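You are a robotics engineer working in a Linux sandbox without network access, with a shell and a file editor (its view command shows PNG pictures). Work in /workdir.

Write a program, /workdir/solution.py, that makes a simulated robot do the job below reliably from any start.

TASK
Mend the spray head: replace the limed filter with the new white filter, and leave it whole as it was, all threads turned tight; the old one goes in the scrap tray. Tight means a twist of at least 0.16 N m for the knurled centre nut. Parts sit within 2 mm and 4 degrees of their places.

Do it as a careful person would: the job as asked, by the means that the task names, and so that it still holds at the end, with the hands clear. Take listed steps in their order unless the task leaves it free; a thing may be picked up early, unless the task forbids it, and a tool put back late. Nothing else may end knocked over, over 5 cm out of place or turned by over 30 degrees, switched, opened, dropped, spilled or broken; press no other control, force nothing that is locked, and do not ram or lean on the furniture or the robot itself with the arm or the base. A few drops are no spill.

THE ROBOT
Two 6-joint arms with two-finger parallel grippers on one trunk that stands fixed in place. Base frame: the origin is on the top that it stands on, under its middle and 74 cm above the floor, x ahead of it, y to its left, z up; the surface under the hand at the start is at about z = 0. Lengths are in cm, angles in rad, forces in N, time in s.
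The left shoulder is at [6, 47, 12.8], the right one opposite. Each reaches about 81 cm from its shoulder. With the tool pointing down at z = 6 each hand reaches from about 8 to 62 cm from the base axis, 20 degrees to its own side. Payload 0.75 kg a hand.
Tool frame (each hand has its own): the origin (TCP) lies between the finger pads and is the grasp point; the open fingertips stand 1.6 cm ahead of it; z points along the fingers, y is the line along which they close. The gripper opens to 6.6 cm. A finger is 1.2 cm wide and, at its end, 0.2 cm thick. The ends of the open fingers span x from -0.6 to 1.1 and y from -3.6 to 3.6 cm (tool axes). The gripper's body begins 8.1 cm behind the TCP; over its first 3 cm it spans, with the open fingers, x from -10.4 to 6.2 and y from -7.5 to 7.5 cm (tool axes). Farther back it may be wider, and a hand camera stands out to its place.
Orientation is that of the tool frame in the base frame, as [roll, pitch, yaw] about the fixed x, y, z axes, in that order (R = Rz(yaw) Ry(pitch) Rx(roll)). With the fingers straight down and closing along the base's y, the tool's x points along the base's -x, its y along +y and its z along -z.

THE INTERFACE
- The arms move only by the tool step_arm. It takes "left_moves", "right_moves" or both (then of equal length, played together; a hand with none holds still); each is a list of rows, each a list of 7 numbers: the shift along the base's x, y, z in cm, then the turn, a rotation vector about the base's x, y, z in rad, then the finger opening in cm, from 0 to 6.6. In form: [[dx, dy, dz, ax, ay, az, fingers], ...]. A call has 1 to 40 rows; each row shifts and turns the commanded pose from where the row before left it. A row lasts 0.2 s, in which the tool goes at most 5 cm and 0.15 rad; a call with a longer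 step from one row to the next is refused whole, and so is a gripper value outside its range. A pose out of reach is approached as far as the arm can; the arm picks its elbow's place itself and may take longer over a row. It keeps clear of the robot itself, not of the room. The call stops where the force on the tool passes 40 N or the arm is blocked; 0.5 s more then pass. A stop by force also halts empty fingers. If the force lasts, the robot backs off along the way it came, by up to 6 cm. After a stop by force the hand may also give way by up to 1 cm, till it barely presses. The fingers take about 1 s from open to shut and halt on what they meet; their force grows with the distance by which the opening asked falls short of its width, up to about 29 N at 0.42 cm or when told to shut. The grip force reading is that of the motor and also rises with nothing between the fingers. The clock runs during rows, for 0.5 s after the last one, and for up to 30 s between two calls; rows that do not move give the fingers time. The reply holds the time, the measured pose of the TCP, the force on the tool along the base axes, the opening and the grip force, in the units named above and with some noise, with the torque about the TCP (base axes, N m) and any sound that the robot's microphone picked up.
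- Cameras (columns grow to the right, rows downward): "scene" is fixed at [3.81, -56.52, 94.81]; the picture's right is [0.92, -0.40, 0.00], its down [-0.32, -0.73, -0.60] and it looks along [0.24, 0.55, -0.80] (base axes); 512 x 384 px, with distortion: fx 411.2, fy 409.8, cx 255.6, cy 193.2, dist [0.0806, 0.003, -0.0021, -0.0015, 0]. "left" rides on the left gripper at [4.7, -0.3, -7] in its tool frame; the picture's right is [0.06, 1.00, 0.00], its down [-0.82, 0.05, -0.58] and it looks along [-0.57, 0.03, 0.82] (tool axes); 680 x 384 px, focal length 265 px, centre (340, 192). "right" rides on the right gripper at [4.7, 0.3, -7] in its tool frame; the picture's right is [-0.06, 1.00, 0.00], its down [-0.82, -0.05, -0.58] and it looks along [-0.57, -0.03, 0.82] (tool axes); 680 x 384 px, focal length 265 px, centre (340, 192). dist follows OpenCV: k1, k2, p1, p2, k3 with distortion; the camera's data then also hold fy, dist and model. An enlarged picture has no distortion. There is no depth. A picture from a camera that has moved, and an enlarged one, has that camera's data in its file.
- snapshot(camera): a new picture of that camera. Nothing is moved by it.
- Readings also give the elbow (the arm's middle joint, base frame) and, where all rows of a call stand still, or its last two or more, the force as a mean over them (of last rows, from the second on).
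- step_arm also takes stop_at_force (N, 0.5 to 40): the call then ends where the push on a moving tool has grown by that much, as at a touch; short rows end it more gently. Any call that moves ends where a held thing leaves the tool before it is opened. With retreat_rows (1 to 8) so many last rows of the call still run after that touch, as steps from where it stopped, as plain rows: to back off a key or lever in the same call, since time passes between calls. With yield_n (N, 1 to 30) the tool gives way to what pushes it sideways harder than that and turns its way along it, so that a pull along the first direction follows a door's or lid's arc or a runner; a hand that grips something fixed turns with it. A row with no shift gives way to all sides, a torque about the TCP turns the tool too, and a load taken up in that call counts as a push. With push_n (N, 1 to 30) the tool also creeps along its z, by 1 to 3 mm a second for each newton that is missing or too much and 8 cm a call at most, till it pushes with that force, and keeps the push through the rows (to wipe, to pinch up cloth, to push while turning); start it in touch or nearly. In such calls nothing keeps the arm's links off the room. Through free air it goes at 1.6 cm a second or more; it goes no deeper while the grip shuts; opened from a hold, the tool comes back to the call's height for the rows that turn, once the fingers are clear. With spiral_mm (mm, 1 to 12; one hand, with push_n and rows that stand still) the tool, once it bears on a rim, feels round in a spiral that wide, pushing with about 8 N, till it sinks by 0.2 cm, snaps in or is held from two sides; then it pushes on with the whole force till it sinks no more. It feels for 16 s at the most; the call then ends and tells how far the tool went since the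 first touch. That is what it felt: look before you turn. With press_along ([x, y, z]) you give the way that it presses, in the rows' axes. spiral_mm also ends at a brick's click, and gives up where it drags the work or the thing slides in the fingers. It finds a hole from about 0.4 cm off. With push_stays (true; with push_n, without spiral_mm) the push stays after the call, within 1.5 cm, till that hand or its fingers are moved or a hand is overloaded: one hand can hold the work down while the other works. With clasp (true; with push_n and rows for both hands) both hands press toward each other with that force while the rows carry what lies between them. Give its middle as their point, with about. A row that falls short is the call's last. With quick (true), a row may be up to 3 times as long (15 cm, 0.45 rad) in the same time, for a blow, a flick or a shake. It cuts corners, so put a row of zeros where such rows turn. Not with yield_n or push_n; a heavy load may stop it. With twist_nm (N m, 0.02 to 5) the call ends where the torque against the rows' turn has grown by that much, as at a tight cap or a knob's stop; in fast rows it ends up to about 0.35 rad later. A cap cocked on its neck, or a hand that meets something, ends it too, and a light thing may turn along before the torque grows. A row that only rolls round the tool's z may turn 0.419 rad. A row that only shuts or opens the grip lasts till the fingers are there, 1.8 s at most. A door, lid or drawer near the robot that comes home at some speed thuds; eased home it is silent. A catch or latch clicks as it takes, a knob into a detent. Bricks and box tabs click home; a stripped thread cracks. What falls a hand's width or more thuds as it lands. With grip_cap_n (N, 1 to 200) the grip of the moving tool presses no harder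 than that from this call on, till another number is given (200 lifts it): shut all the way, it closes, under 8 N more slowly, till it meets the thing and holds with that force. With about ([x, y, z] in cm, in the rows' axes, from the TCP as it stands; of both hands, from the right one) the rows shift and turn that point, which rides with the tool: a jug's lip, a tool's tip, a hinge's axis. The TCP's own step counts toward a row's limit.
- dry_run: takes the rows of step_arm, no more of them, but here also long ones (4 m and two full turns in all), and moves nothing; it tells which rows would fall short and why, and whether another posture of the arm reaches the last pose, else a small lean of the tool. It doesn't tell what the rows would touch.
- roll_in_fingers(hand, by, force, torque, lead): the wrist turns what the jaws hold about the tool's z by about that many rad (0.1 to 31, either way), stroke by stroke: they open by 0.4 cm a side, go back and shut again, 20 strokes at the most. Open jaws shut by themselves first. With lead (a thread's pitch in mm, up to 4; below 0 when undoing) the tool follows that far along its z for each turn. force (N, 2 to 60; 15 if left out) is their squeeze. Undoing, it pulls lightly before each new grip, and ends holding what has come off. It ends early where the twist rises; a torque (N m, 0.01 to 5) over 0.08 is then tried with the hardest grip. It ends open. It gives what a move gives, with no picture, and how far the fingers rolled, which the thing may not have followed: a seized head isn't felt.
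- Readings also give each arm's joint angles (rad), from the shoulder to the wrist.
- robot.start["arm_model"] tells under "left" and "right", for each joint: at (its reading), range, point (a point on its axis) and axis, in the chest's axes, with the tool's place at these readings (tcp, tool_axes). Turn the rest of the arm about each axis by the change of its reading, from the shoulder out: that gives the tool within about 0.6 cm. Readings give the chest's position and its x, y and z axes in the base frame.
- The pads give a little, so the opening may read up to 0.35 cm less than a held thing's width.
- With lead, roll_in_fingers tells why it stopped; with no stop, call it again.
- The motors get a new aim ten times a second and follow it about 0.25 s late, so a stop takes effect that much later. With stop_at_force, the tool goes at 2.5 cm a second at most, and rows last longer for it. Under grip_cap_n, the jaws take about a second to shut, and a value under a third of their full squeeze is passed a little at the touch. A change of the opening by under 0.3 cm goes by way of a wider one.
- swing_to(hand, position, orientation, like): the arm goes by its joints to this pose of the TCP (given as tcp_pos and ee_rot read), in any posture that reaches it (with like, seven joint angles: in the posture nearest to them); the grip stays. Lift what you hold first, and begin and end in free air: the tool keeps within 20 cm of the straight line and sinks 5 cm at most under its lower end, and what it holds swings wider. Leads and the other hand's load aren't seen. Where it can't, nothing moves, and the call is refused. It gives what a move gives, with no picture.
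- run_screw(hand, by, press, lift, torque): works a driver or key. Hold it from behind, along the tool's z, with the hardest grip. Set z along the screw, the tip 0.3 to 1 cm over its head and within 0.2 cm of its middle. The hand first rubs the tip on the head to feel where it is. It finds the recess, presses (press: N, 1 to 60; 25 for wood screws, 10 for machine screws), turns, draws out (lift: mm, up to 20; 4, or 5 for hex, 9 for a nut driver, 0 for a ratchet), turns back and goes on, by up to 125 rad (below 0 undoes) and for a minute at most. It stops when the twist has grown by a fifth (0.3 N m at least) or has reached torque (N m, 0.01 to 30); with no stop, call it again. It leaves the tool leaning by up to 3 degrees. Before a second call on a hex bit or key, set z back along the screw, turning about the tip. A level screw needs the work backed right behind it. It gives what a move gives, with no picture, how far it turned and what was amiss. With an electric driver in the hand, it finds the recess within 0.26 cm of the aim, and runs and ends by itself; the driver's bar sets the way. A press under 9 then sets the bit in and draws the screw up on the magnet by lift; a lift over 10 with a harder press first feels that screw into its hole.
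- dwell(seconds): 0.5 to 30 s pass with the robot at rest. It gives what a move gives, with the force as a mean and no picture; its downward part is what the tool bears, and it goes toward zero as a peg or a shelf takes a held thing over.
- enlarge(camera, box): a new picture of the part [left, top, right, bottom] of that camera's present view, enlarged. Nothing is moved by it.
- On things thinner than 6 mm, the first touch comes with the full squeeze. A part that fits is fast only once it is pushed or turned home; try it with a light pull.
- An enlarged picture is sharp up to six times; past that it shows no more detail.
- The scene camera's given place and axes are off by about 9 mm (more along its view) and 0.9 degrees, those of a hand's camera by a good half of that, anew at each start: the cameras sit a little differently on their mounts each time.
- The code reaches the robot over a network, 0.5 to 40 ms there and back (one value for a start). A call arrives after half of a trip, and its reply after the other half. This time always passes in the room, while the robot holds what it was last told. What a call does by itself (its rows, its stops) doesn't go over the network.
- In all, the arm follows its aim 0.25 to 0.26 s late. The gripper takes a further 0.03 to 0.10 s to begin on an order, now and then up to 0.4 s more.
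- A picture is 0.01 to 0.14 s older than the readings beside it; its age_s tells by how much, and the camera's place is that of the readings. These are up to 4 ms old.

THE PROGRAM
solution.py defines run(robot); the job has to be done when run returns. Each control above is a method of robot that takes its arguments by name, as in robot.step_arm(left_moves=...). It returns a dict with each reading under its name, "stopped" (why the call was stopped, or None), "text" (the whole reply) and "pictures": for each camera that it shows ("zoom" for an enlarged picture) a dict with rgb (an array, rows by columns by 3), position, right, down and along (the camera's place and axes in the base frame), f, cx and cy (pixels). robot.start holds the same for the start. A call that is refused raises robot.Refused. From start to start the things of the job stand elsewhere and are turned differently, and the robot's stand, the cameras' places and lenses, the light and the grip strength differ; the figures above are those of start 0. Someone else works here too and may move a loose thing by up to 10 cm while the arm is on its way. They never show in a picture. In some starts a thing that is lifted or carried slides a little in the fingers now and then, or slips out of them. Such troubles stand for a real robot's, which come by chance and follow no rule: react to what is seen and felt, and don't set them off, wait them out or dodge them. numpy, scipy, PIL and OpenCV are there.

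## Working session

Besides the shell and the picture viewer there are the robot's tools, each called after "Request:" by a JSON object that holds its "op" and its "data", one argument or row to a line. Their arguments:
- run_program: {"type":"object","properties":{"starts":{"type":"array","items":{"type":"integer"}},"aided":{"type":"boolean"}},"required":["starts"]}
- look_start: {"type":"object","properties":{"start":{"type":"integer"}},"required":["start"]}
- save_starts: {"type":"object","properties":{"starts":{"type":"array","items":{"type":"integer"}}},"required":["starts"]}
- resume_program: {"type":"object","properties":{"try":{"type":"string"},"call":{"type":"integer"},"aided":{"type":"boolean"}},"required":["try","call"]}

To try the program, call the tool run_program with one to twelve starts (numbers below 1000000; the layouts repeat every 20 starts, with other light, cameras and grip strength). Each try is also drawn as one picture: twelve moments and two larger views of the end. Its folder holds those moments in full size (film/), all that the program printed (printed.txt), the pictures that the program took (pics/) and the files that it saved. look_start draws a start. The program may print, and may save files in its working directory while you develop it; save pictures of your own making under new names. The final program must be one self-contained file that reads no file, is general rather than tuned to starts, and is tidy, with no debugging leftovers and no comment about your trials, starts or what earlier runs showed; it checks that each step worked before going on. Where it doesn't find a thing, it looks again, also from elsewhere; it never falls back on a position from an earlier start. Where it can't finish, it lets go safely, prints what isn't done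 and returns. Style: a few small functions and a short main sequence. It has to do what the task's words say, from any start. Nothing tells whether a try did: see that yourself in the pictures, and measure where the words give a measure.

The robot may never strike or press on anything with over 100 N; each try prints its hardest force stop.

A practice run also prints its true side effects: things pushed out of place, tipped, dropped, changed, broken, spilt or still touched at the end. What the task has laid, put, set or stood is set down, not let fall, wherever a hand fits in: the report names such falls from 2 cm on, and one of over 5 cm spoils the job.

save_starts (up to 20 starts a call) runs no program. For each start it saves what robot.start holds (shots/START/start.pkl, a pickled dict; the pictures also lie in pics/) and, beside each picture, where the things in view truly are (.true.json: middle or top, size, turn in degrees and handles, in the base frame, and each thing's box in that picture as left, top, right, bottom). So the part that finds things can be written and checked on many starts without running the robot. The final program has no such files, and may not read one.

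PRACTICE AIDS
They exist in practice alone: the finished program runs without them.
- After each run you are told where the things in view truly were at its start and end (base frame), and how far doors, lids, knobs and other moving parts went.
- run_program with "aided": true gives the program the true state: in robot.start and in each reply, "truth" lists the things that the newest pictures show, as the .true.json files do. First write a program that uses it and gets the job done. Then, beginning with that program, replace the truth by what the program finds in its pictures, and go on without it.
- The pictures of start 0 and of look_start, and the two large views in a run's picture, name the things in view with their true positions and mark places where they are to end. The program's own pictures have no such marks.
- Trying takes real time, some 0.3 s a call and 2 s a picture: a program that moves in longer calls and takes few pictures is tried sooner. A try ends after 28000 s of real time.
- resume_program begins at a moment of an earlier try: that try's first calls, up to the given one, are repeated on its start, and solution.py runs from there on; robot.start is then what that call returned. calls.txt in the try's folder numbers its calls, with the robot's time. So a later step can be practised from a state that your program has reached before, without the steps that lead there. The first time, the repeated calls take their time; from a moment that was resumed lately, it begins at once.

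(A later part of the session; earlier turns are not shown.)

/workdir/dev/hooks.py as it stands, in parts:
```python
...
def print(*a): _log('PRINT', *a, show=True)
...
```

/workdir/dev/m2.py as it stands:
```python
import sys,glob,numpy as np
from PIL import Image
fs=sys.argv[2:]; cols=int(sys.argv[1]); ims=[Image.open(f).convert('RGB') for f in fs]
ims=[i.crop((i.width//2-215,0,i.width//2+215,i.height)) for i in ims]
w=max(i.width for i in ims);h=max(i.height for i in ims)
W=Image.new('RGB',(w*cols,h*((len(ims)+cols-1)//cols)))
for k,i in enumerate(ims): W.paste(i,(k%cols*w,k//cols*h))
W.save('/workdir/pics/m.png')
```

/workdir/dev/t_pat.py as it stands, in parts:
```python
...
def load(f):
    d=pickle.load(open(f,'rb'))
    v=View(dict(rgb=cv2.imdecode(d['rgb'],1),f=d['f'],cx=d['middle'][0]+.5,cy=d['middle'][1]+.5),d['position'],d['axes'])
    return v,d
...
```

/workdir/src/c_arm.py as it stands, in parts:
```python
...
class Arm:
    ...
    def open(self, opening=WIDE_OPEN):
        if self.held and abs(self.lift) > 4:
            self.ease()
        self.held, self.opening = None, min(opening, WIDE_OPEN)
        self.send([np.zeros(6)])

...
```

View /workdir/runs/050_start257/film.png

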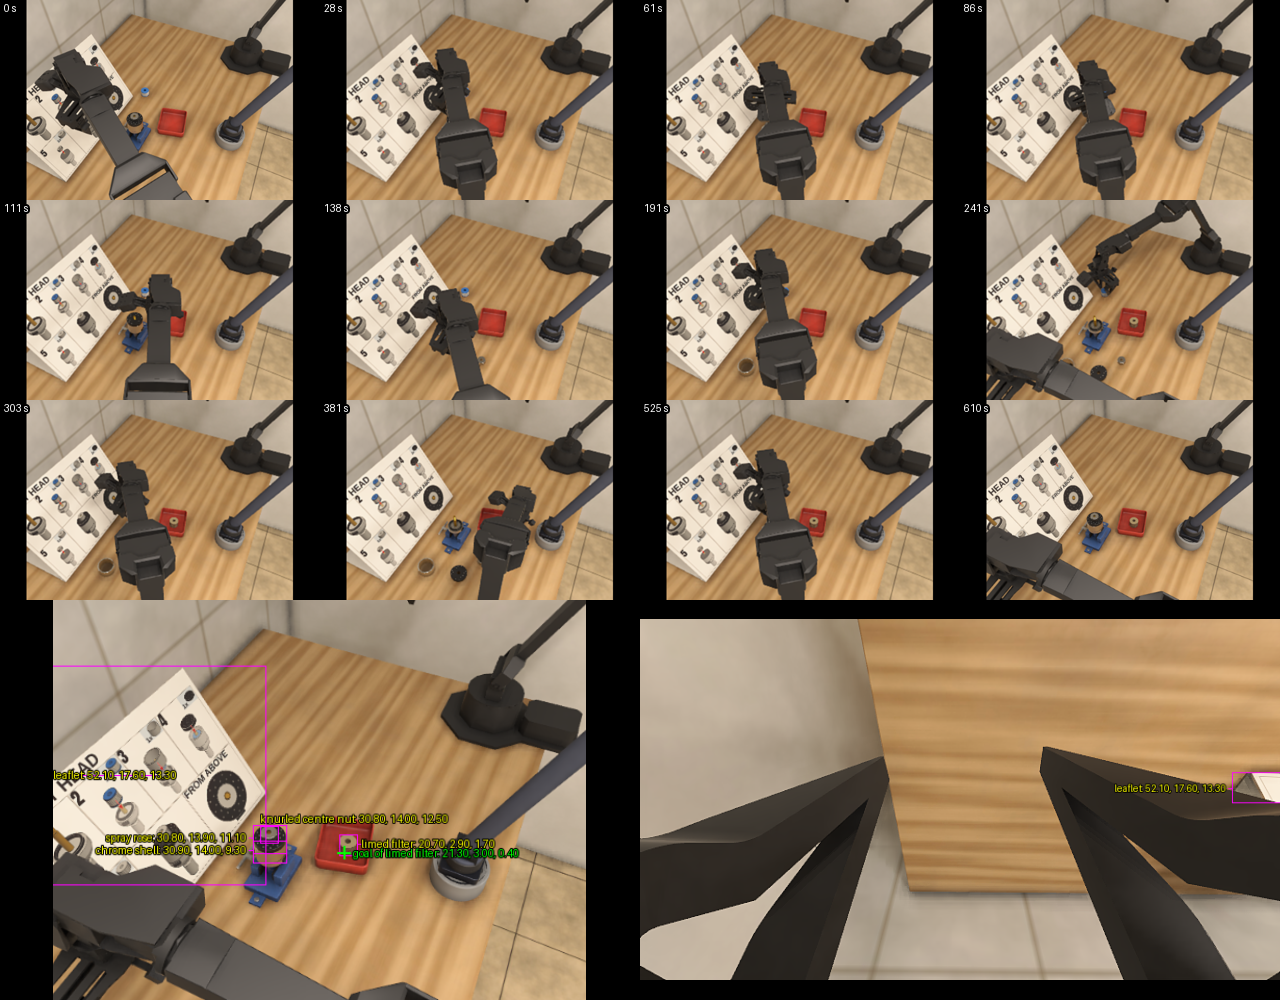

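```bash
cd /workdir && sed -n '236,262p' runs/050_start257/calls.txt | awk '{printf "%s@%s:%s ", $1,$2,substr($4,1,3)}'; python3 dev/m2.py 4 $(for n in 250 253 255 273 286 289 296 312 314 316 319 321; do echo runs/050_start257/pics/${n}_zoom.png; done) && python3 -c "
from PIL import Image
i=Image.open('pics/m.png'); i.resize((i.width*3//4,i.height*3//4),Image.LANCZOS).save('pics/m.png')"; echo; for n in 255 273 286 289 296; do python3 -c "
import json;d=json.load(open('runs/050_start257/pics/${n}_zoom.json'));print($n,d['position'],d['along'])"; done
```

```text
236@291.2:ste 237@293.6:ste 238@293.6:enl 239@295.0:ste 240@295.8:ste 241@296.5:ste 242@297.2:ste 243@297.9:ste 244@298.7:ste 245@300.4:ste 246@301.4:ste 247@302.3:ste 248@303.2:ste 249@304.1:ste 250@304.2:enl 251@323.6:ste 252@323.6:enl 253@325.2:ste 254@326.9:ste 255@328.0:ste 256@328.8:swi 257@329.5:swi 258@332.0:ste 259@332.0:enl 260@333.8:ste 261@334.9:ste 262@335.9:ste 
255 [9.15, -6.85, 11.92] [0.549, 0.28, -0.7875]
273 [26.16, 13.67, 25.25] [0.6056, 0.0315, -0.7951]
286 [26.72, 13.78, 20.51] [0.6082, 0.0282, -0.7932]
289 [26.67, 13.84, 17.0] [0.6071, 0.014, -0.7945]
296 [7.13, 10.79, 24.87] [0.5448, 0.293, -0.7857]
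```

View /workdir/pics/m.png

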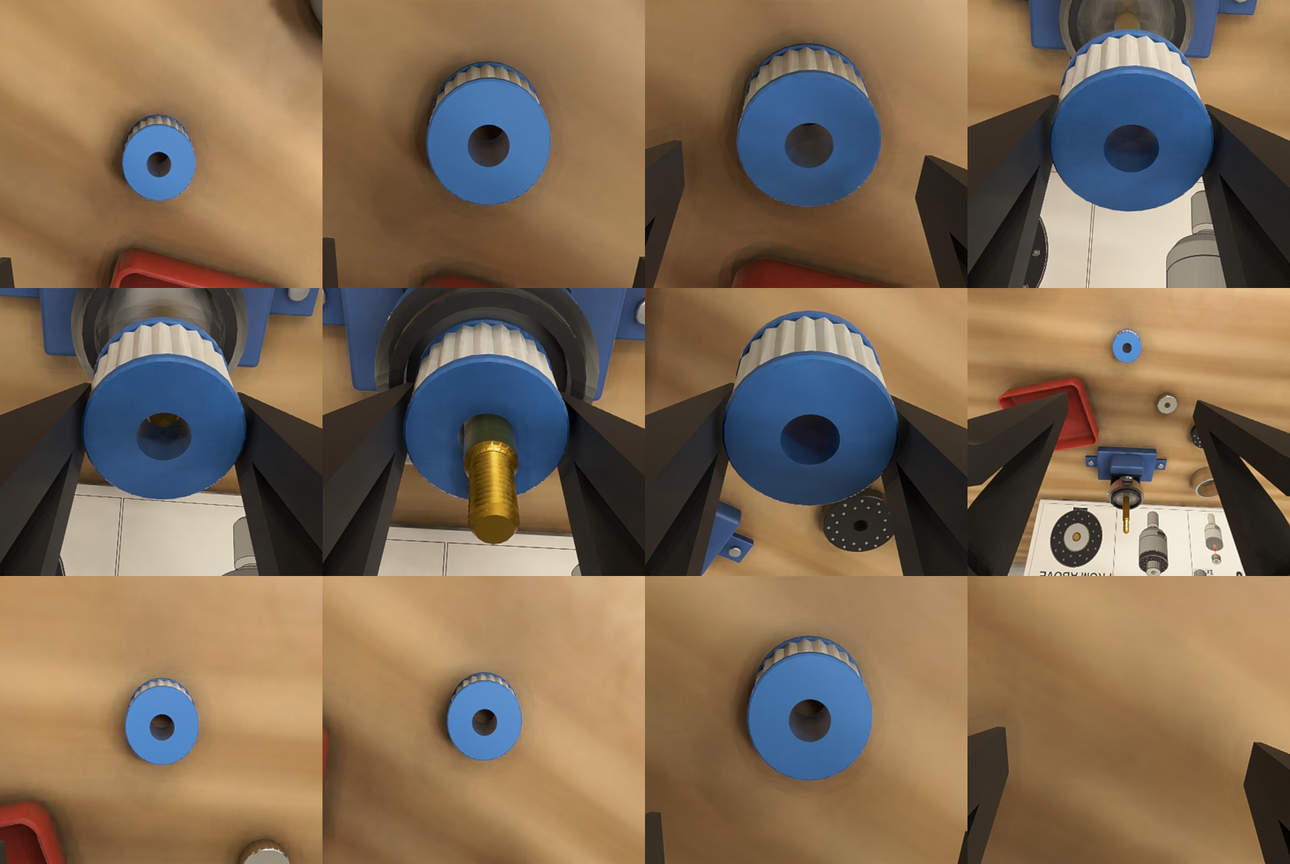

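```bash
cd /workdir; ls; cmp solution.py solution_final_050.py && echo same; wc -l solution.py src/*.py
```

```text
dev
pics
runs
shots
solution.py
solution_final_043.py
solution_final_050.py
src
src_bak_025
src_bak_030
src_bak_033
src_bak_038
src_bak_039
src_bak_041
src_bak_047
src_bak_050
start0
same
  1305 solution.py
    83 src/a_base.py
   224 src/b_vision.py
   266 src/c_arm.py
   229 src/d_bench.py
   503 src/e_job.py
  2610 total
```

```bash
cd /workdir; cat src/a_base.py src/c_arm.py
```

```text
"""Mend the spray head: take it apart, swap the filter, and screw it together again.

Lengths are in cm, angles in rad. Poses are in the base frame, with the table top at z = 0.
"""
from contextlib import suppress
from functools import cached_property, partial
from itertools import chain

import cv2
import numpy as np
from scipy.ndimage import binary_opening
from scipy.optimize import least_squares
from scipy.spatial.transform import Rotation

UP = np.array([0.0, 0.0, 1.0])
MIDDLE = np.array([22.0, 0.0, 0.0])  # of the stretch of table that the arms reach

# Lower and upper limits of brightness, blueness and greenness, against those of the table.
WOOD = ((-0.5, -0.2, -0.22), (0.35, 0.17, 0.17))
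WHITE = ((0.0, 0.25, 0.1), (2, 0.85, 0.8))
GREY = ((-3, 0.2, 0.12), (2, 0.95, 0.75))
DARK_GREY = ((-3, 0.2, 0.12), (0.1, 0.95, 0.75))
TAN = ((-0.8, 0.03, 0.08), (0.5, 0.33, 0.5))
RED = ((-2, -2, -3), (0.3, 0.0, -0.6))
BLUE = ((-1.2, 0.85, 0.6), (1, 3, 3))
CYAN = ((-1.1, 1.0, 0.95), (1, 3, 3))

# The colour, the height and the range of area of the scrap tray, as seen from above.
TRAY, PART_OF_TRAY = (RED, 1.5, (70, 220)), (RED, 1.5, (20, 220))
LEAFLET_HALF, LEAFLET_SLOPE = 21.0, 1.96
CELL = 0.5
FINGER_X, FINGER_TIP, WIDE_OPEN = 0.27, 1.6, 6.6
PINCH = np.array([FINGER_X, 0, 1.1])
TILT_BACK, TILT_AHEAD = 0.58, -0.87
CARRY, SURVEY = 18.5, 25.0
STUD_TOP, TRAY_FLOOR = 13.0, 0.4
THREAD, RISE_PER_RAD = 37.0, 0.02
# Twists of the nut in N m, as the wrist reads them: with its own friction and noise.
SNUG, TIGHT, AMPLE = 0.15, 0.24, 0.29


class Stuck(Exception):
    """A step that did not work."""


def turn(vector):
    return Rotation.from_rotvec(vector).as_matrix()


def turn_between(start, end):
    return Rotation.from_matrix(end @ start.T).as_rotvec()


def down(yaw, tilt=0.0):
    """Tool axes with the fingers down; a tilt above 0 swings them back, about the line along which they close."""
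    return turn(UP * yaw) @ np.diag([-1.0, 1.0, -1.0]) @ turn([0, tilt, 0])


def yaw_of(axes):
    return np.arctan2(-axes[1, 0], -axes[0, 0])


def at(place, z):
    return np.asarray(place, float) * [1, 1, 0] + UP * z


def apart(a, b):
    """Distance in the table's plane."""
    return np.linalg.norm(np.asarray(a)[..., :2] - np.asarray(b)[..., :2], axis=-1)


def lattice(centre, reach, steps):
    lines = [c + s * np.arange(-int(r / s), int(r / s) + 1) for c, r, s in zip(centre, reach, steps)]
    return np.stack(np.meshgrid(*lines, indexing='ij'), -1)


def grid(centre, reach, steps):
    """Points round centre; reach is the half extent along each axis."""
    return lattice(centre, reach, steps).reshape(-1, 3)


BENCH = lattice(MIDDLE, (30, 50, 0), (CELL, CELL, 1))[:, :, 0]



# ---------------------------------------------------------------- arms

class Chain:
    """The kinematics of an arm's six joints."""

    JOINTS = [0, 1, 3, 4, 5, 6]

    def __init__(self, start, hand):
        model, chest = start['arm_model'][hand], np.array(start['chest position'])
        self.zero, points, axes = (np.array(model[key])[self.JOINTS] for key in ('at', 'point', 'axis'))
        self.points, self.axes = points + chest, axes / np.linalg.norm(axes, axis=1, keepdims=True)
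        self.tcp = model['tcp'] + chest
        self.tool = Rotation.from_matrix(np.transpose(model['tool_axes'])).as_matrix()
        self.roll_sense = np.sign(self.axes[5] @ self.tool[:, 2])

    def pose(self, angles):
        """The TCP, the tool's axes and the Jacobian."""
        rotation, shift, points, axes = np.eye(3), np.zeros(3), [], []
        for point, axis, step in zip(self.points, self.axes, turn(self.axes * (angles - self.zero)[:, None])):
            points.append(rotation @ point + shift)
            axes.append(rotation @ axis)
            rotation, shift = rotation @ step, shift + rotation @ (point - step @ point)
        tcp = rotation @ self.tcp + shift
        return tcp, rotation @ self.tool, np.hstack([np.cross(axes, tcp - points), axes]).T

    def solve(self, place, axes, angles):
        """The joint angles for a pose, in the posture of the given ones."""
        for _ in range(80):
            tcp, tool, jacobian = self.pose(angles)
            change = np.linalg.solve(jacobian, np.r_[place - tcp, turn_between(tool, axes)])
            angles = angles + change / max(1, np.abs(change[:5]).max() / 0.2)
            if np.abs(change).max() < 1e-6:
                return np.r_[angles[:5], (angles[5] + np.pi) % (2 * np.pi) - np.pi]
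        raise Stuck('a place is out of reach')


class Arm:
    """An arm with its camera. tcp and axes are its readings, corrected by the calibration."""

    # How far each joint sags and how far friction holds it back; the shoulder's share of both grows with the reach.
    SAG, FRICTION, PER_CM = np.array([[0, -1, -7, 0, 0, 0], [3, 0, 7.5, 1, 3.5, 2.5], [0, 0.42, 0, 0, 0, 0]]) * 1e-3
    ROLL_LIMIT = 2.85
    REACH, HAND = 59.2, 20.0  # from the shoulder to the wrist at most, and from there to the TCP

    def __init__(self, robot, hand):
        self.robot, self.hand, self.chain = robot, hand, Chain(robot.start, hand)
        self.shoulder = self.chain.points[1]
        self.offsets, self.rise, self.sag, self.calibrated = np.zeros(6), 0.0, self.SAG, False
        self.opening, self.held, self.knocks = WIDE_OPEN, None, 0
        self.read(robot.start)
        self.picture = robot.start['pictures'][hand]
        self.lens = (self.picture['position'] - self.tcp) @ self.axes
        self.lens_axes = self.axes.T @ axes_of(self.picture)
        self.reset_aim()

    def read(self, reply):
        place, turned, self.posture, self.gap, force, torque = (reply[f'{self.hand}_{name}'] for name in (
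            'tcp_pos', 'ee_rot', 'joint angles', 'finger_gap', 'contact_force', 'wrist_torque'))
        self.measured = np.array(place), Rotation.from_euler('xyz', turned).as_matrix()
        self.angles = self.chain.solve(*self.measured, np.array(self.posture)[Chain.JOINTS])
        self.roll, self.lift, self.twist = self.angles[5] * self.chain.roll_sense, force[2], torque[2]
        self.tcp, self.axes = self.true_pose(self.angles)

    def reset_aim(self):
        """Rows start from the commanded pose, which stops change: set it to a known one. Only in free air."""
        self.aim = self.measured
        place, turned = self.aim[0].tolist(), Rotation.from_matrix(self.aim[1]).as_euler('xyz').tolist()
        with suppress(self.robot.Refused):
            self.read(self.robot.swing_to(hand=self.hand, position=place, orientation=turned, like=list(self.posture)))

    def true_pose(self, angles):
        tcp, axes, _ = self.chain.pose(angles + self.offsets)
        return tcp + UP * self.rise, axes

    def look(self, centre, radius):
        view = View(self.picture, self.tcp + self.axes @ self.lens, self.axes @ self.lens_axes)
        return view.enlarged(self.robot, self.hand, centre, radius)

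    def look_in_hand(self, centre, radius):
        """A view that is given in the tool's frame."""
        return View(self.picture, self.lens, self.lens_axes).enlarged(self.robot, self.hand, centre, radius)

    def find_lens(self):
        """Tell from the open fingers where the camera sits on its mount."""
        shift = find_fingers(self.look_in_hand(UP * FINGER_TIP, 4.5), self.gap)
        if shift is not None:
            self.lens = self.lens - shift
        return shift is not None

    def calibrate(self, sightings):
        """Fit the joints' offsets and the camera's tilt to sightings of marks on one thing, and return its place.

        A sighting is the joint angles, the mark in the tool's frame, and the mark from the thing's place on the table.
        """
        def misses(values):
            self.offsets, self.rise = values[:6], values[6]
            found = []
            for angles, seen, mark in sightings:
                tcp, axes = self.true_pose(angles)
                ray = seen - self.lens
                off = seen + np.cross(values[7:10], seen - tip) - (mark + [*values[10:], 0] - tcp) @ axes
                found.append((off - 0.8 * ray * (off @ ray) / (ray @ ray)) * 12 / np.linalg.norm(ray))
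            return np.concatenate(found)

        def costs(values):
            off = misses(values)
            return np.r_[off / 0.03, values / spread, (self.true_pose(self.angles)[0] - self.measured[0]) / 0.4]

        tip = UP * FINGER_TIP
        spread = np.array([0.04, 0.03, 0.03, 0.06, 0.06, 0.06, 0.4, 0.007, 0.007, 0.007, 100, 100])
        values = least_squares(costs, np.zeros(12), x_scale=spread).x
        if np.abs(misses(values)).max() > 0.15:
            self.offsets, self.rise = np.zeros(6), 0.0
            raise Stuck('the pictures of the calibration disagree')
        swing = turn(values[7:10])
        self.lens, self.lens_axes = tip + swing @ (self.lens - tip), swing @ self.lens_axes
        self.tcp, self.axes = self.true_pose(self.angles)
        self.calibrated = True
        return np.array([*values[10:], 0])

    def send(self, rows, **options):
        """Play rows of shift and turn. Returns whether they were stopped short."""
        for first in range(0, len(rows), 40):
            chunk = np.array(rows[first:first + 40], float)
            moves = [[*row, self.opening] for row in chunk.tolist()]
            reply = self.robot.step_arm(**{f'{self.hand}_moves': moves}, **options)
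            self.read(reply)
            for row in chunk:
                self.aim = self.aim[0] + row[:3], turn(row[3:]) @ self.aim[1]
            if reply['stopped']:
                self.aim = self.measured
            if self.held and (self.gap < 2 * self.held.radius - 0.7 or 'left the tool' in str(reply['stopped'])):
                part, self.held = self.held, None
                part.foot = at(self.tcp, 0)
                raise Stuck(f'the {part.name} is not in the fingers')
            if reply['stopped']:
                return True
        return False

    def nearest(self, place):
        """The place, or the nearest one at its height that the hand reaches pointing down."""
        reach = np.sqrt(self.REACH ** 2 - (place[2] + self.HAND - self.shoulder[2]) ** 2)
        return at(self.shoulder + (place - self.shoulder) * min(1, reach / apart(place, self.shoulder)), place[2])

    def reaches(self, place, axes):
        return np.linalg.norm(place - self.HAND * axes[:, 2] - self.shoulder) < self.REACH

    def heading(self, place):
        return np.arctan2(*(place - self.shoulder)[1::-1])

    def turns_to(self, place, yaw):
        """Whether the wrist's roll reaches this yaw at that place."""
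        return abs((yaw - self.heading(place) + np.pi) % (2 * np.pi) - np.pi) < self.ROLL_LIMIT - 0.2

    def move(self, place, axes, speed=3.0):
        """Go straight toward a pose. Each joint is aimed past its goal by its sag and its friction."""
        before, aimed = self.angles, self.chain.solve(*self.aim, self.angles)
        goal = self.chain.solve(self.nearest(place) - UP * self.rise, axes, before + self.offsets) - self.offsets
        need = goal - before
        way = np.sign(need) * (np.abs(need) > 0.0015)
        weight = self.PER_CM * apart(place, self.shoulder)
        sag, friction = self.sag - weight, self.FRICTION + weight
        lead = way * sag + 0.8 * friction
        lead = np.where(np.abs(need) < 0.05, np.maximum(lead, way * (aimed - before)), lead)
        command = np.where(way, goal + way * lead, aimed)
        self.aim_at(command, speed)
        free = (way * (self.angles - before) > 0.004) & (np.abs(goal - self.angles) < 0.03) & (abs(self.lift) < 6)
        lesson = 0.4 * free * (command - self.angles - way * friction - sag)
        self.sag = np.clip(self.sag + lesson, self.SAG - 0.015, self.SAG + 0.015)

    def aim_at(self, command, speed):
        """Bring the commanded pose to that of these joint angles."""
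        def turns(count):
            axes = [self.chain.pose(angles)[1] for angles in np.linspace(aimed, command, count + 1)]
            return [turn_between(a, b) for a, b in zip(axes, axes[1:])]

        aimed, shift = self.chain.solve(*self.aim, self.angles), self.chain.pose(command)[0] - self.aim[0]
        count = int(max(np.linalg.norm(shift) / speed, np.linalg.norm(turns(4), axis=1).sum() / 0.135)) + 1
        if self.send([np.r_[shift / count, step] for step in turns(count)]):
            self.knocks += 1
            raise Stuck(f'the {self.hand} arm was stopped on its way')

    def ease(self):
        """Aim the joints where they are, so that no push is left in them."""
        self.aim_at(self.angles + self.sag - self.PER_CM * apart(self.tcp, self.shoulder), 1)

    def settle(self, place, axes, within=0.08, speed=2.5):
        """Move until the hand is over the place, and about at its height."""
        goal = self.nearest(place)
        for _ in range(6):
            askew = np.linalg.norm(turn_between(self.axes, axes))
            if max(apart(self.tcp, goal), abs(self.tcp[2] - goal[2]) / 2, 7 * askew) < within:
                return
            self.move(place, axes, speed)
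            if self.lift > 14:
                raise Stuck(f'the {self.hand} hand met something')

    def lower(self, place, axes):
        """Creep down to a place. Returns whether something held the hand up before it got there."""
        free = self.lift
        for _ in range(int((self.tcp[2] - place[2]) / 0.4) + 4):
            if self.tcp[2] < place[2] + 0.08:
                return False
            self.move(at(place, max(place[2], self.tcp[2] - 0.55)), axes, 0.4)
            if self.lift > max(free, 1.5) + 4.5:
                break
        return self.tcp[2] > place[2] + 0.08

    def feel_in(self):
        """Feel round with a light push until the held part sinks into its place."""
        self.send([np.zeros(6)] * 2, push_n=8, spiral_mm=3)

    def comes_off(self):
        """Pull lightly. Returns whether the held part follows."""
        height = self.tcp[2]
        self.move(self.tcp + UP * 0.7, self.axes, 0.3)
        return self.tcp[2] > height + 0.4

    def rise_to(self, z):
        """Go straight up; slowly at first, where a part may still be on the stud. Let go of what is held fast."""
        place, axes = self.tcp, self.axes
        if place[2] < z - 1:
            try:
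                self.move(place + UP * min(2, z - place[2]), axes, 0.7)
            except Stuck:
                self.open(self.gap + 1)
                raise
            self.move(at(place, z), axes, 2.5)
            self.reset_aim()

    def travel(self, place, yaw):
        """Go to a place by way of the carrying height, in a bow round the post."""
        if apart(self.tcp, place) > 1.5 or abs(yaw - yaw_of(self.axes)) > 0.2:
            self.rise_to(CARRY)
            for point, heading in ((self.tcp, yaw_of(self.axes)), (place, yaw)):
                if np.hypot(*point[:2]) < 16:
                    self.move(at(point * 17 / np.hypot(*point[:2]), max(CARRY, point[2])), down(heading))
        self.move(at(place, max(CARRY, place[2])), down(yaw))

    def park(self):
        self.travel(at(self.shoulder + [22, 0, 0], SURVEY + 2), 0)

    def spin(self, angle, rate=0.41, **options):
        """Roll the wrist within its range; above 0 is clockwise from above. Returns how far, and if stopped."""
        before = self.roll
        angle = np.clip(angle, -self.ROLL_LIMIT - before, self.ROLL_LIMIT - before)
        count = int(abs(angle) / rate) + 1
        stopped = self.send([np.r_[0, 0, 0, self.aim[1][:, 2] * angle / count]] * count, **options)
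        return self.roll - before, stopped

    def open(self, opening=WIDE_OPEN):
        if self.held and abs(self.lift) > 4:
            self.ease()
        self.held, self.opening = None, min(opening, WIDE_OPEN)
        self.send([np.zeros(6)])

    def grip(self, part):
        self.ease()
        self.opening = 0.0
        self.send([np.zeros(6)])
        if not -0.45 < self.gap - 2 * part.radius < 0.25:
            self.open(part.opening(1))
            raise Stuck(f'the fingers did not close on the {part.name}')
        self.held = part
```

```bash
cd /workdir; cat src/e_job.py
```

```text
# ---------------------------------------------------------------- finding things

def sight(arm, part, reach, depth=0.8, allowed=None):
    """Look at a part with the hand's camera and note where it is. Returns how far it leans."""
    view = arm.look(part.top, part.radius + reach + 0.6)
    found = find_near(view, part, part.top, (reach, reach, depth), 0.04, allowed)
    if found is None:
        raise Stuck(f'the {part.name} is not where it was')
    part.foot = found[0] - UP * part.height
    return np.hypot(*found[1][:2, 2])


def calibrate(bench, arm, part, z):
    """Look at a part, whose top is at height z, from several poses, and calibrate the arm by that."""
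    screw = Part('screw', GREY, 0.48, 0, 0.8)
    marks = list(bench.SCREWS) * (part is bench.crown)
    yaw = 0 if marks else bench.plan_grip(arm, part)[0]
    sightings = []
    for height, swing in ((24, 0), (20, 1.0), (20, -1.0), (17.5 if marks else 12, 0)):
        if swing and not (arm.turns_to(part.foot, yaw + swing) and bench.room(
                at(part.foot, height) + gripper_points(WIDE_OPEN) @ down(yaw + swing).T, part).min() > 1):
            swing = 0
        arm.move(at(part.foot, height), down(yaw + swing))
        view = arm.look(part.top, 4.5)
        found = find_near(view, part, part.top, (2, 2, 1.2), 0.06)
        if found is None:
            raise Stuck(f'the {part.name} is not where it was')
        part.foot = found[0] - UP * part.height
        sightings.append((arm.angles, (found[0] - arm.tcp) @ arm.axes, UP * z))
        for mark in marks * (not swing):
            found = find_face(view, screw, at(part.foot, 0) + mark, (2, 2, 0))
            if found is not None:
                sightings.append((arm.angles, (found[0] - arm.tcp) @ arm.axes, mark))
    part.foot = at(arm.calibrate(sightings), z - part.height)


def find_colour(bench, name, colour, z, area, around):
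    for view in bench.views(around):
        for place in find_patches(view, colour, z, area):
            return place
    raise Stuck(f'the {name} is nowhere to be seen')


def find_head(bench):
    """Find the spray head and the leaflet behind it, and calibrate the nearer arm and the scene camera on the head."""
    def in_scene():
        return find_face(bench.look(crown.top, 11), crown, crown.top, (7, 7, 0))

    crown = bench.crown
    crown.foot = at(find_colour(bench, 'vice', BLUE, 2.5, (20, 250), MIDDLE), crown.seat)
    found = in_scene()
    crown.foot = at(found[0] if found else crown.foot, crown.seat)
    bench.arms.sort(key=lambda arm: apart(arm.shoulder, crown.foot) - 6 * (arm.hand == 'left'))
    arm = bench.hover(crown.foot - [3, 0, 0], SURVEY)
    sight(arm, crown, 6.5, 1.2)
    bench.head = at(crown.foot, 0)
    calibrate(bench, arm, crown, crown.seat + crown.height)
    bench.head = at(crown.foot, 0)
    arm.move(bench.head + [4, 0, SURVEY], down(0, -0.2))
    found = found or in_scene()
    if found:
        bench.scene.position += at(bench.head - found[0], 0)
    bench.leaflet = find_leaflet(arm.look(bench.head, 100)) or find_leaflet(bench.overview)
    for part in bench.parts[:4]:
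        part.foot = at(bench.head, part.seat)


def examine(bench, arm, part, place, reach):
    """Look for a part near a place on the table, standing or lying. Returns whether it is there."""
    view = arm.look(place + UP, part.radius + reach + 1)
    found = find_near(view, part, at(place, part.height), (reach, reach, 0.8), 0.04, bench.unexplained)
    if found is not None:
        part.foot, part.lying = found[0] - UP * part.height, False
        return True
    found = find_lying(view, part, at(place, part.radius), reach)
    if found is None or bench.room(found[0], part) < 0.2:
        return False
    part.foot, part.lying = at(found[0], 0), True
    part.yaw = found[1] + np.pi * round((part.yaw - found[1]) / np.pi)
    return True


def find_standing(bench, view, part):
    """Where on the table a view shows the part standing, or None."""
    found = find_face(view, part, at(MIDDLE, part.height), (28, 50, 0), allowed=bench.unexplained)
    return at(found[0], 0) if found is not None and bench.in_reach(found[0]) else None


def likely_places(bench, view, part):
    """Places on the table where a view shows what may be the part."""
    place = find_standing(bench, view, part)
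    if place is not None:
        yield place
    z = 1.8 * part.radius
    for place in filter(bench.in_reach, find_patches(view, part.flank, z, (0.6, 3 * part.radius * part.height))):
        if bench.unexplained(view, part, place + UP * z) and bench.room(place + UP, part) > 0.5:
            yield place


def locate(bench, part):
    """Find a part anew: on the stud if it was last known near it, or else anywhere on the table."""
    around = bench.head if part.foot is None else part.foot
    if apart(around, bench.head) < 6:
        top = at(bench.head, part.seat + part.height + 1.2)
        found = find_face(bench.hover(bench.head).look(top, 5), part, top, (0.9, 0.9, 1.7), lean=0.1)
        if found is not None and found[0][2] > top[2] - 1.7:
            part.foot, part.lying = found[0] - UP * part.height, False
            return
    tried = []
    for view in chain([bench.hover(around).look(at(around, 0), 100)], bench.views(around)):
        for place in likely_places(bench, view, part):
            if sum(apart(place, other) < 2 for other in tried) < 2:
                tried.append(place)
                if examine(bench, bench.hover(place), part, place, 4):
                    return
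    raise Stuck(f'the {part.name} is nowhere to be seen')


def find_tray(bench):
    bench.tray = find_colour(bench, 'scrap tray', *TRAY, bench.head if bench.tray is None else bench.tray)


def survey(bench):
    for arm in bench.arms:
        arm.park()
        if not arm.find_lens():
            arm.move(arm.tcp - [5, 0, 0], down(0.5))
            if not arm.find_lens():
                raise Stuck(f'the {arm.hand} camera does not show its fingers')
    bench.overview = bench.look(MIDDLE, 40)
    find_head(bench)
    bench.tray = next(iter(find_patches(bench.overview, *TRAY)), None)
    if bench.tray is None:
        find_tray(bench)
    bench.new.foot = find_standing(bench, bench.overview, bench.new)
    if bench.new.foot is None:
        locate(bench, bench.new)


# ---------------------------------------------------------------- moving parts

def upright(arm, yaw):
    """Look at the held part. Returns tool axes that hold it upright and the TCP's place from its foot, or None."""
    part = arm.held
    guess = np.array([FINGER_X, 0, part.grip - part.height + 0.2])
    view = arm.look_in_hand(guess, part.radius + 1.3)
    found = find_near(view, part, guess, (0.9, 0.25, 1.2), 0.1)
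    if found is None:
        return None
    part.note_turn(view, found[0])
    lean = np.arcsin(found[1][0, 2])
    lean = np.clip(lean, -0.3, 0.3) * (abs(lean) > 0.055)
    axes = down(yaw, -lean)
    return axes, UP * part.height - axes @ found[0] + part.bias


def learn_bias(arm, foot):
    """A part's place is known when it is first held on the head: note how far off it is seen, for putting it back."""
    pose = not arm.held.bias.any() and upright(arm, yaw_of(arm.axes))
    if pose:
        arm.held.bias[:] = np.clip(arm.tcp - pose[1] - foot, -0.4, 0.4)


def pick(bench, arm, part):
    """Take a part from the head or the table and lift it clear."""
    bench.clear_for(arm)
    arm.opening = WIDE_OPEN
    arm.travel(part.foot, bench.plan_grip(arm, part)[0])
    if not bench.on_head(part):
        sight(arm, part, 4, 0.4, bench.unexplained)
        if not arm.calibrated:
            calibrate(bench, arm, part, part.height)
    yaw, opening, grip = bench.plan_grip(arm, part)
    axes = down(yaw)
    if not bench.on_head(part):
        arm.travel(part.foot, yaw)
        arm.opening = opening
        arm.move(at(part.foot, 11) - FINGER_X * axes[:, 0], axes, 2.5)
        sight(arm, part, 1.5)
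    arm.opening = opening
    inset = axes[:, 0] * (0.05 if part is bench.nut else FINGER_X)
    arm.settle(part.top + UP * 3 - inset, axes, 0.25)
    sight(arm, part, 1)
    if bench.on_head(part) and part.foot[2] < part.seat + 0.3:
        part.foot[2] = part.seat
    part.tried_yaws.append(yaw)
    arm.settle(part.top + UP * 2 - inset, axes, 0.12)
    if not arm.lower(part.foot + UP * grip - inset, axes):
        arm.settle(part.foot + UP * grip - inset, axes, 0.09)
    elif arm.tcp[2] > part.foot[2] + grip + 0.4:
        raise Stuck(f'the fingers met something on their way to the {part.name}')
    arm.grip(part)
    part.tried_yaws.clear()
    if bench.on_head(part):
        learn_bias(arm, at(bench.head, part.seat))
    shift = bench.way_out(part)
    if shift.any():
        arm.move(arm.tcp + shift + UP * 0.25, axes, 0.4)
    arm.rise_to(CARRY)


def set_down(bench, arm, place):
    """Stand the held part at a place and let go."""
    part = arm.held
    opening = part.opening(1)
    yaw = bench.best_yaw(arm, part, place + UP * part.grip, opening)[0]
    arm.travel(place, yaw)
    axes, offset = upright(arm, yaw) or (down(yaw), UP * (part.grip + 0.5))
    arm.move(place + offset + UP * 7, axes, 2.5)
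    arm.settle(place + offset + UP * 1.6, axes, 0.4)
    arm.lower(place + offset - UP * 1.5, axes)
    if arm.tcp[2] > place[2] + offset[2] + 1.2:
        bench.blocked_spots.append(place)
        raise Stuck(f'something is in the way of the {part.name}')
    part.foot, part.yaw = at(arm.tcp - offset, place[2]), yaw
    arm.open(opening)
    arm.rise_to(CARRY)


def quarter_turn(bench, part):
    """Take a part from the table, tilt it so that the end which points along its yaw rises, and put it down again."""
    def merit(pose):
        room = min(bench.tilted_room(part, middle, *pose), 1)
        return room + 0.5 * pose[1] + 0.5 * (pose[0] == part.yaw) + 3 * arm.reaches(middle + UP * 11, down(*pose))

    arm, middle = bench.hover(part.foot), at(part.foot, part.radius if part.lying else 0.95)
    yaws = [yaw for yaw in (part.yaw, part.yaw + np.pi) if arm.turns_to(middle, yaw)]
    part.yaw, tilt = max(((yaw, share * TILT_BACK) for yaw in yaws for share in (0, 0.5, 1)), key=merit)
    if bench.tilted_room(part, middle, part.yaw, tilt) < -0.5:
        raise Stuck(f'there is no room for the hand at the {part.name}')
    axes = down(part.yaw, tilt)
    arm.travel(middle, part.yaw)
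    arm.opening = part.opening(1.4)
    arm.move(middle + UP * 10 - axes @ PINCH, axes)
    arm.settle(part.top + UP * 3.5 - axes @ PINCH, axes, 0.2)
    if examine(bench, arm, part, part.foot, 1.5) and abs(np.sin(part.yaw - yaw_of(axes))) > 0.2:
        raise Stuck(f'the {part.name} does not lie as it did')
    arm.settle(part.top + UP * 3 - axes @ PINCH, axes, 0.15)
    goal = at(part.foot, middle[2]) - axes @ PINCH
    if arm.lower(goal, axes) and arm.tcp[2] > goal[2] + 0.8:
        raise Stuck(f'the fingers met something on their way to the {part.name}')
    arm.grip(part)
    place, part.yaw = bench.turning_place(arm, part)
    arm.rise_to(CARRY)
    arm.travel(place, part.yaw)
    axes = down(part.yaw, TILT_AHEAD)
    arm.move(place + UP * 10 - axes @ PINCH, axes)
    arm.settle(place + UP * (part.radius + 2) - axes @ PINCH, axes, 0.3)
    arm.lower(place - axes @ PINCH, axes)
    part.foot = place
    arm.open(part.opening(1))
    arm.rise_to(12)
    arm.move(at(place, CARRY), down(part.yaw))


def turn_over(bench, arm, part):
    """Put the held part on its side and break off the step: finding the part again takes it the rest of the way."""
    arm.rise_to(CARRY)
    place, yaw = bench.turning_place(arm, part)
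    set_down(bench, arm, place)
    part.yaw = yaw
    quarter_turn(bench, part)
    raise Stuck(f'the {part.name} was upside down')


def slide_on(bench, arm, depth):
    """Bring the held part down over the stud until its foot is at this height. Returns how much deeper it went."""
    yaw = yaw_of(arm.axes)
    for _ in range(3):
        pose = upright(arm, yaw)
        if pose is None:
            raise Stuck(f'the {arm.held.name} sits badly in the fingers')
        if not arm.held.face_up:
            turn_over(bench, arm, arm.held)
        axes, offset = pose
        arm.settle(at(bench.head, STUD_TOP + 1.5) + offset, axes, 0.15)
        arm.settle(at(bench.head, STUD_TOP + 0.6) + offset, axes, 0.07)
        for way_in in (partial(arm.lower, at(bench.head, depth - 0.6) + offset, axes), arm.feel_in):
            way_in()
            foot = arm.tcp - (upright(arm, yaw) or pose)[1]
            if foot[2] < depth + 0.15 and apart(foot, bench.head) < 0.7:
                return depth - foot[2]
        arm.rise_to(CARRY)
    raise Stuck(f'the {arm.held.name} does not go on')


def fetch(bench, part, goal):
    """Get a part into a hand that reaches the goal, by way of a place between the arms if need be. Returns that arm."""
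    first, last = bench.arm_for(part.foot), bench.arm_for(goal)
    if first is not last and (bench.on_head(part) or apart(last.shoulder, part.foot) > 56):
        pick(bench, first, part)
        set_down(bench, first, bench.free_spot(part, bench.arms))
    pick(bench, last, part)
    return last


def set_aside(bench, part):
    if bench.on_head(part):
        pick(bench, bench.main, part)
        set_down(bench, bench.main, bench.free_spot(part, [bench.main]))


def sight_tray(bench, arm):
    found = find_patches(arm.look(bench.tray, 100), *PART_OF_TRAY)
    if not found:
        raise Stuck('the scrap tray is not where it was')
    bench.tray = found[0]


def scrap(bench, part):
    """Stand a part in the scrap tray unless it is there already, and see that it is."""
    if apart(part.foot, bench.tray) > 3:
        arm = fetch(bench, part, bench.tray)
        for _ in range(3):
            arm.travel(bench.tray, 0)
            sight_tray(bench, arm)
            if apart(arm.tcp, bench.tray) < 2:
                break
        set_down(bench, arm, at(bench.tray, TRAY_FLOOR))
    arm = bench.hover(bench.tray)
    sight(arm, part, 3)
    sight_tray(bench, arm)
    if apart(part.foot, bench.tray) > 3:
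        raise Stuck(f'the {part.name} is not in the scrap tray')


def fit(bench, part):
    arm = fetch(bench, part, bench.head)
    arm.travel(bench.head, 0)
    slide_on(bench, arm, part.seat)
    part.foot = at(bench.head, part.seat)
    if abs(part.turned) > 0.025:
        arm.ease()
        arm.spin(-part.turned, rate=0.08)
    arm.open(part.opening(1.2))
    arm.move(at(bench.head, STUD_TOP + 3), down(0), 1.5)
    lean = sight(arm, part, 0.6)
    if apart(part.foot, bench.head) > 0.3 or part.foot[2] > part.seat + 0.3 or lean > 0.06:
        raise Stuck(f'the {part.name} does not sit right')
    part.foot = at(bench.head, part.seat)


# ---------------------------------------------------------------- the nut

def approach_nut(bench):
    arm, nut = bench.hover(bench.head), bench.nut
    nut.foot = at(bench.head, nut.level)
    arm.opening = 4.2
    arm.settle(nut.top + UP * 2, down(0), 0.15)
    arm.lower(nut.foot + UP * (nut.grip + 0.15), down(0))
    return arm


def regrip(arm, nut, way):
    """Let go of the nut, wind the wrist back for a stroke this way, and grip again."""
    if arm.held:
        arm.open(3.8)
    arm.spin(-way * 7)
    arm.settle(nut.foot + UP * nut.grip, down(yaw_of(arm.axes)), 0.1)
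    arm.grip(nut)


def stroke(arm, nut, angle, **options):
    """Turn the held nut and keep count. Returns whether the twist stopped it."""
    turned, stopped = arm.spin(angle, **options)
    nut.slack -= turned
    nut.foot[2] = nut.level
    return stopped


def undo(bench, nut):
    if not bench.on_head(nut):
        return
    arm, nut.twist = approach_nut(bench), 0.0
    for _ in range(12):
        regrip(arm, nut, -1)
        stroke(arm, nut, -7)
        learn_bias(arm, nut.foot)
        if nut.slack > THREAD + 1 and arm.comes_off():
            arm.rise_to(CARRY)
            set_down(bench, arm, bench.free_spot(nut, [arm]))
            return
    raise Stuck('the nut does not come off')


def start_nut(bench, nut):
    """Set the nut on the stud and give it a first stroke."""
    arm = fetch(bench, nut, bench.head)
    arm.travel(bench.head, 0)
    arm.spin(-7)
    nut.slack = THREAD
    if slide_on(bench, arm, nut.level) > 0.4:
        # Both faces of the nut look alike, but it only takes the thread one way up.
        turn_over(bench, arm, nut)
    nut.foot = at(bench.head, nut.level)
    stroke(arm, nut, 7, twist_nm=0.13)
    arm.open(4.2)
    arm.rise_to(CARRY)


def tighten(arm, nut):
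    """Turn on in small steps till the twist is ample, or the fingers slip and walk off the nut."""
    start = arm.tcp
    for _ in range(12):
        before = arm.twist
        stroke(arm, nut, 0.12, rate=0.06)
        if apart(arm.tcp, start) > 0.17:
            return
        nut.twist = max(nut.twist, (before + arm.twist) / 2)
        if nut.twist > AMPLE or arm.roll > arm.ROLL_LIMIT - 0.1:
            return


def do_up(bench, nut):
    if not bench.on_head(nut):
        start_nut(bench, nut)
    arm = approach_nut(bench)
    for _ in range(12):
        if nut.twist < TIGHT:
            regrip(arm, nut, 1)
            if nut.twist > SNUG or stroke(arm, nut, 7, twist_nm=0.13):
                tighten(arm, nut)
    arm.open(4.2)
    arm.rise_to(CARRY)
    if nut.slack > 8:
        undo(bench, nut)
        raise Stuck('the nut binds too early')
    sight(arm, nut, 1)
    if nut.twist < TIGHT or nut.foot[2] > nut.seat + 0.5:
        raise Stuck('the nut is not home and tight')


# ---------------------------------------------------------------- the job

def let_go(bench):
    """Leave both hands empty and raised."""
    for arm in bench.arms:
        if arm.held is bench.nut and apart(arm.tcp, bench.head) < 1 and not arm.comes_off():
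            arm.open(4.2)
        elif not arm.held:
            arm.open(arm.opening + 0.5)
        arm.rise_to(CARRY)
        arm.reset_aim()
        if arm.held:
            set_down(bench, arm, bench.free_spot(arm.held, [arm]))


def recover(bench, part):
    """Find a part, and stand it up if it lies on its side."""
    for _ in range(3):
        locate(bench, part)
        if not part.lying:
            return
        quarter_turn(bench, part)
    raise Stuck(f'the {part.name} does not stay standing')


def withdraw(bench):
    let_go(bench)
    for arm in bench.arms:
        arm.park()


def persist(bench, step, *parts):
    """Do a step; after a mishap, look for its part and begin it again. Returns whether it got done."""
    for attempt in range(8):
        try:
            if attempt:
                let_go(bench)
                for part in parts:
                    recover(bench, part)
                if step is scrap:
                    find_tray(bench)
            step(bench, *parts)
            return True
        except (Stuck, ValueError, bench.robot.Refused) as trouble:
            print(f'Trouble: {trouble}.')
            if sum(arm.knocks for arm in bench.arms) > 3:
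                break
    return False


def run(robot):
    bench = Bench(robot)
    steps = [('find the things', survey),
             ('undo the nut', undo, bench.nut),
             ('take the rose off', set_aside, bench.rose),
             ('take the shell off', set_aside, bench.shell),
             ('put the limed filter in the scrap tray', scrap, bench.old),
             ('fit the new filter', fit, bench.new),
             ('fit the shell', fit, bench.shell),
             ('fit the rose', fit, bench.rose),
             ('do the nut up tight', do_up, bench.nut),
             ('see that the limed filter is still in the tray', scrap, bench.old)]
    while steps and persist(bench, *steps[0][1:]):
        del steps[0]
    left = [step[0] for step in steps] + ['take the hands away'] * (not persist(bench, withdraw))
    if left:
        print(f'Not done: {"; ".join(left)}.')
    else:
        print(f'The spray head is mended; the wrist read a twist of {bench.nut.twist:.2f} N m on the nut.')
```

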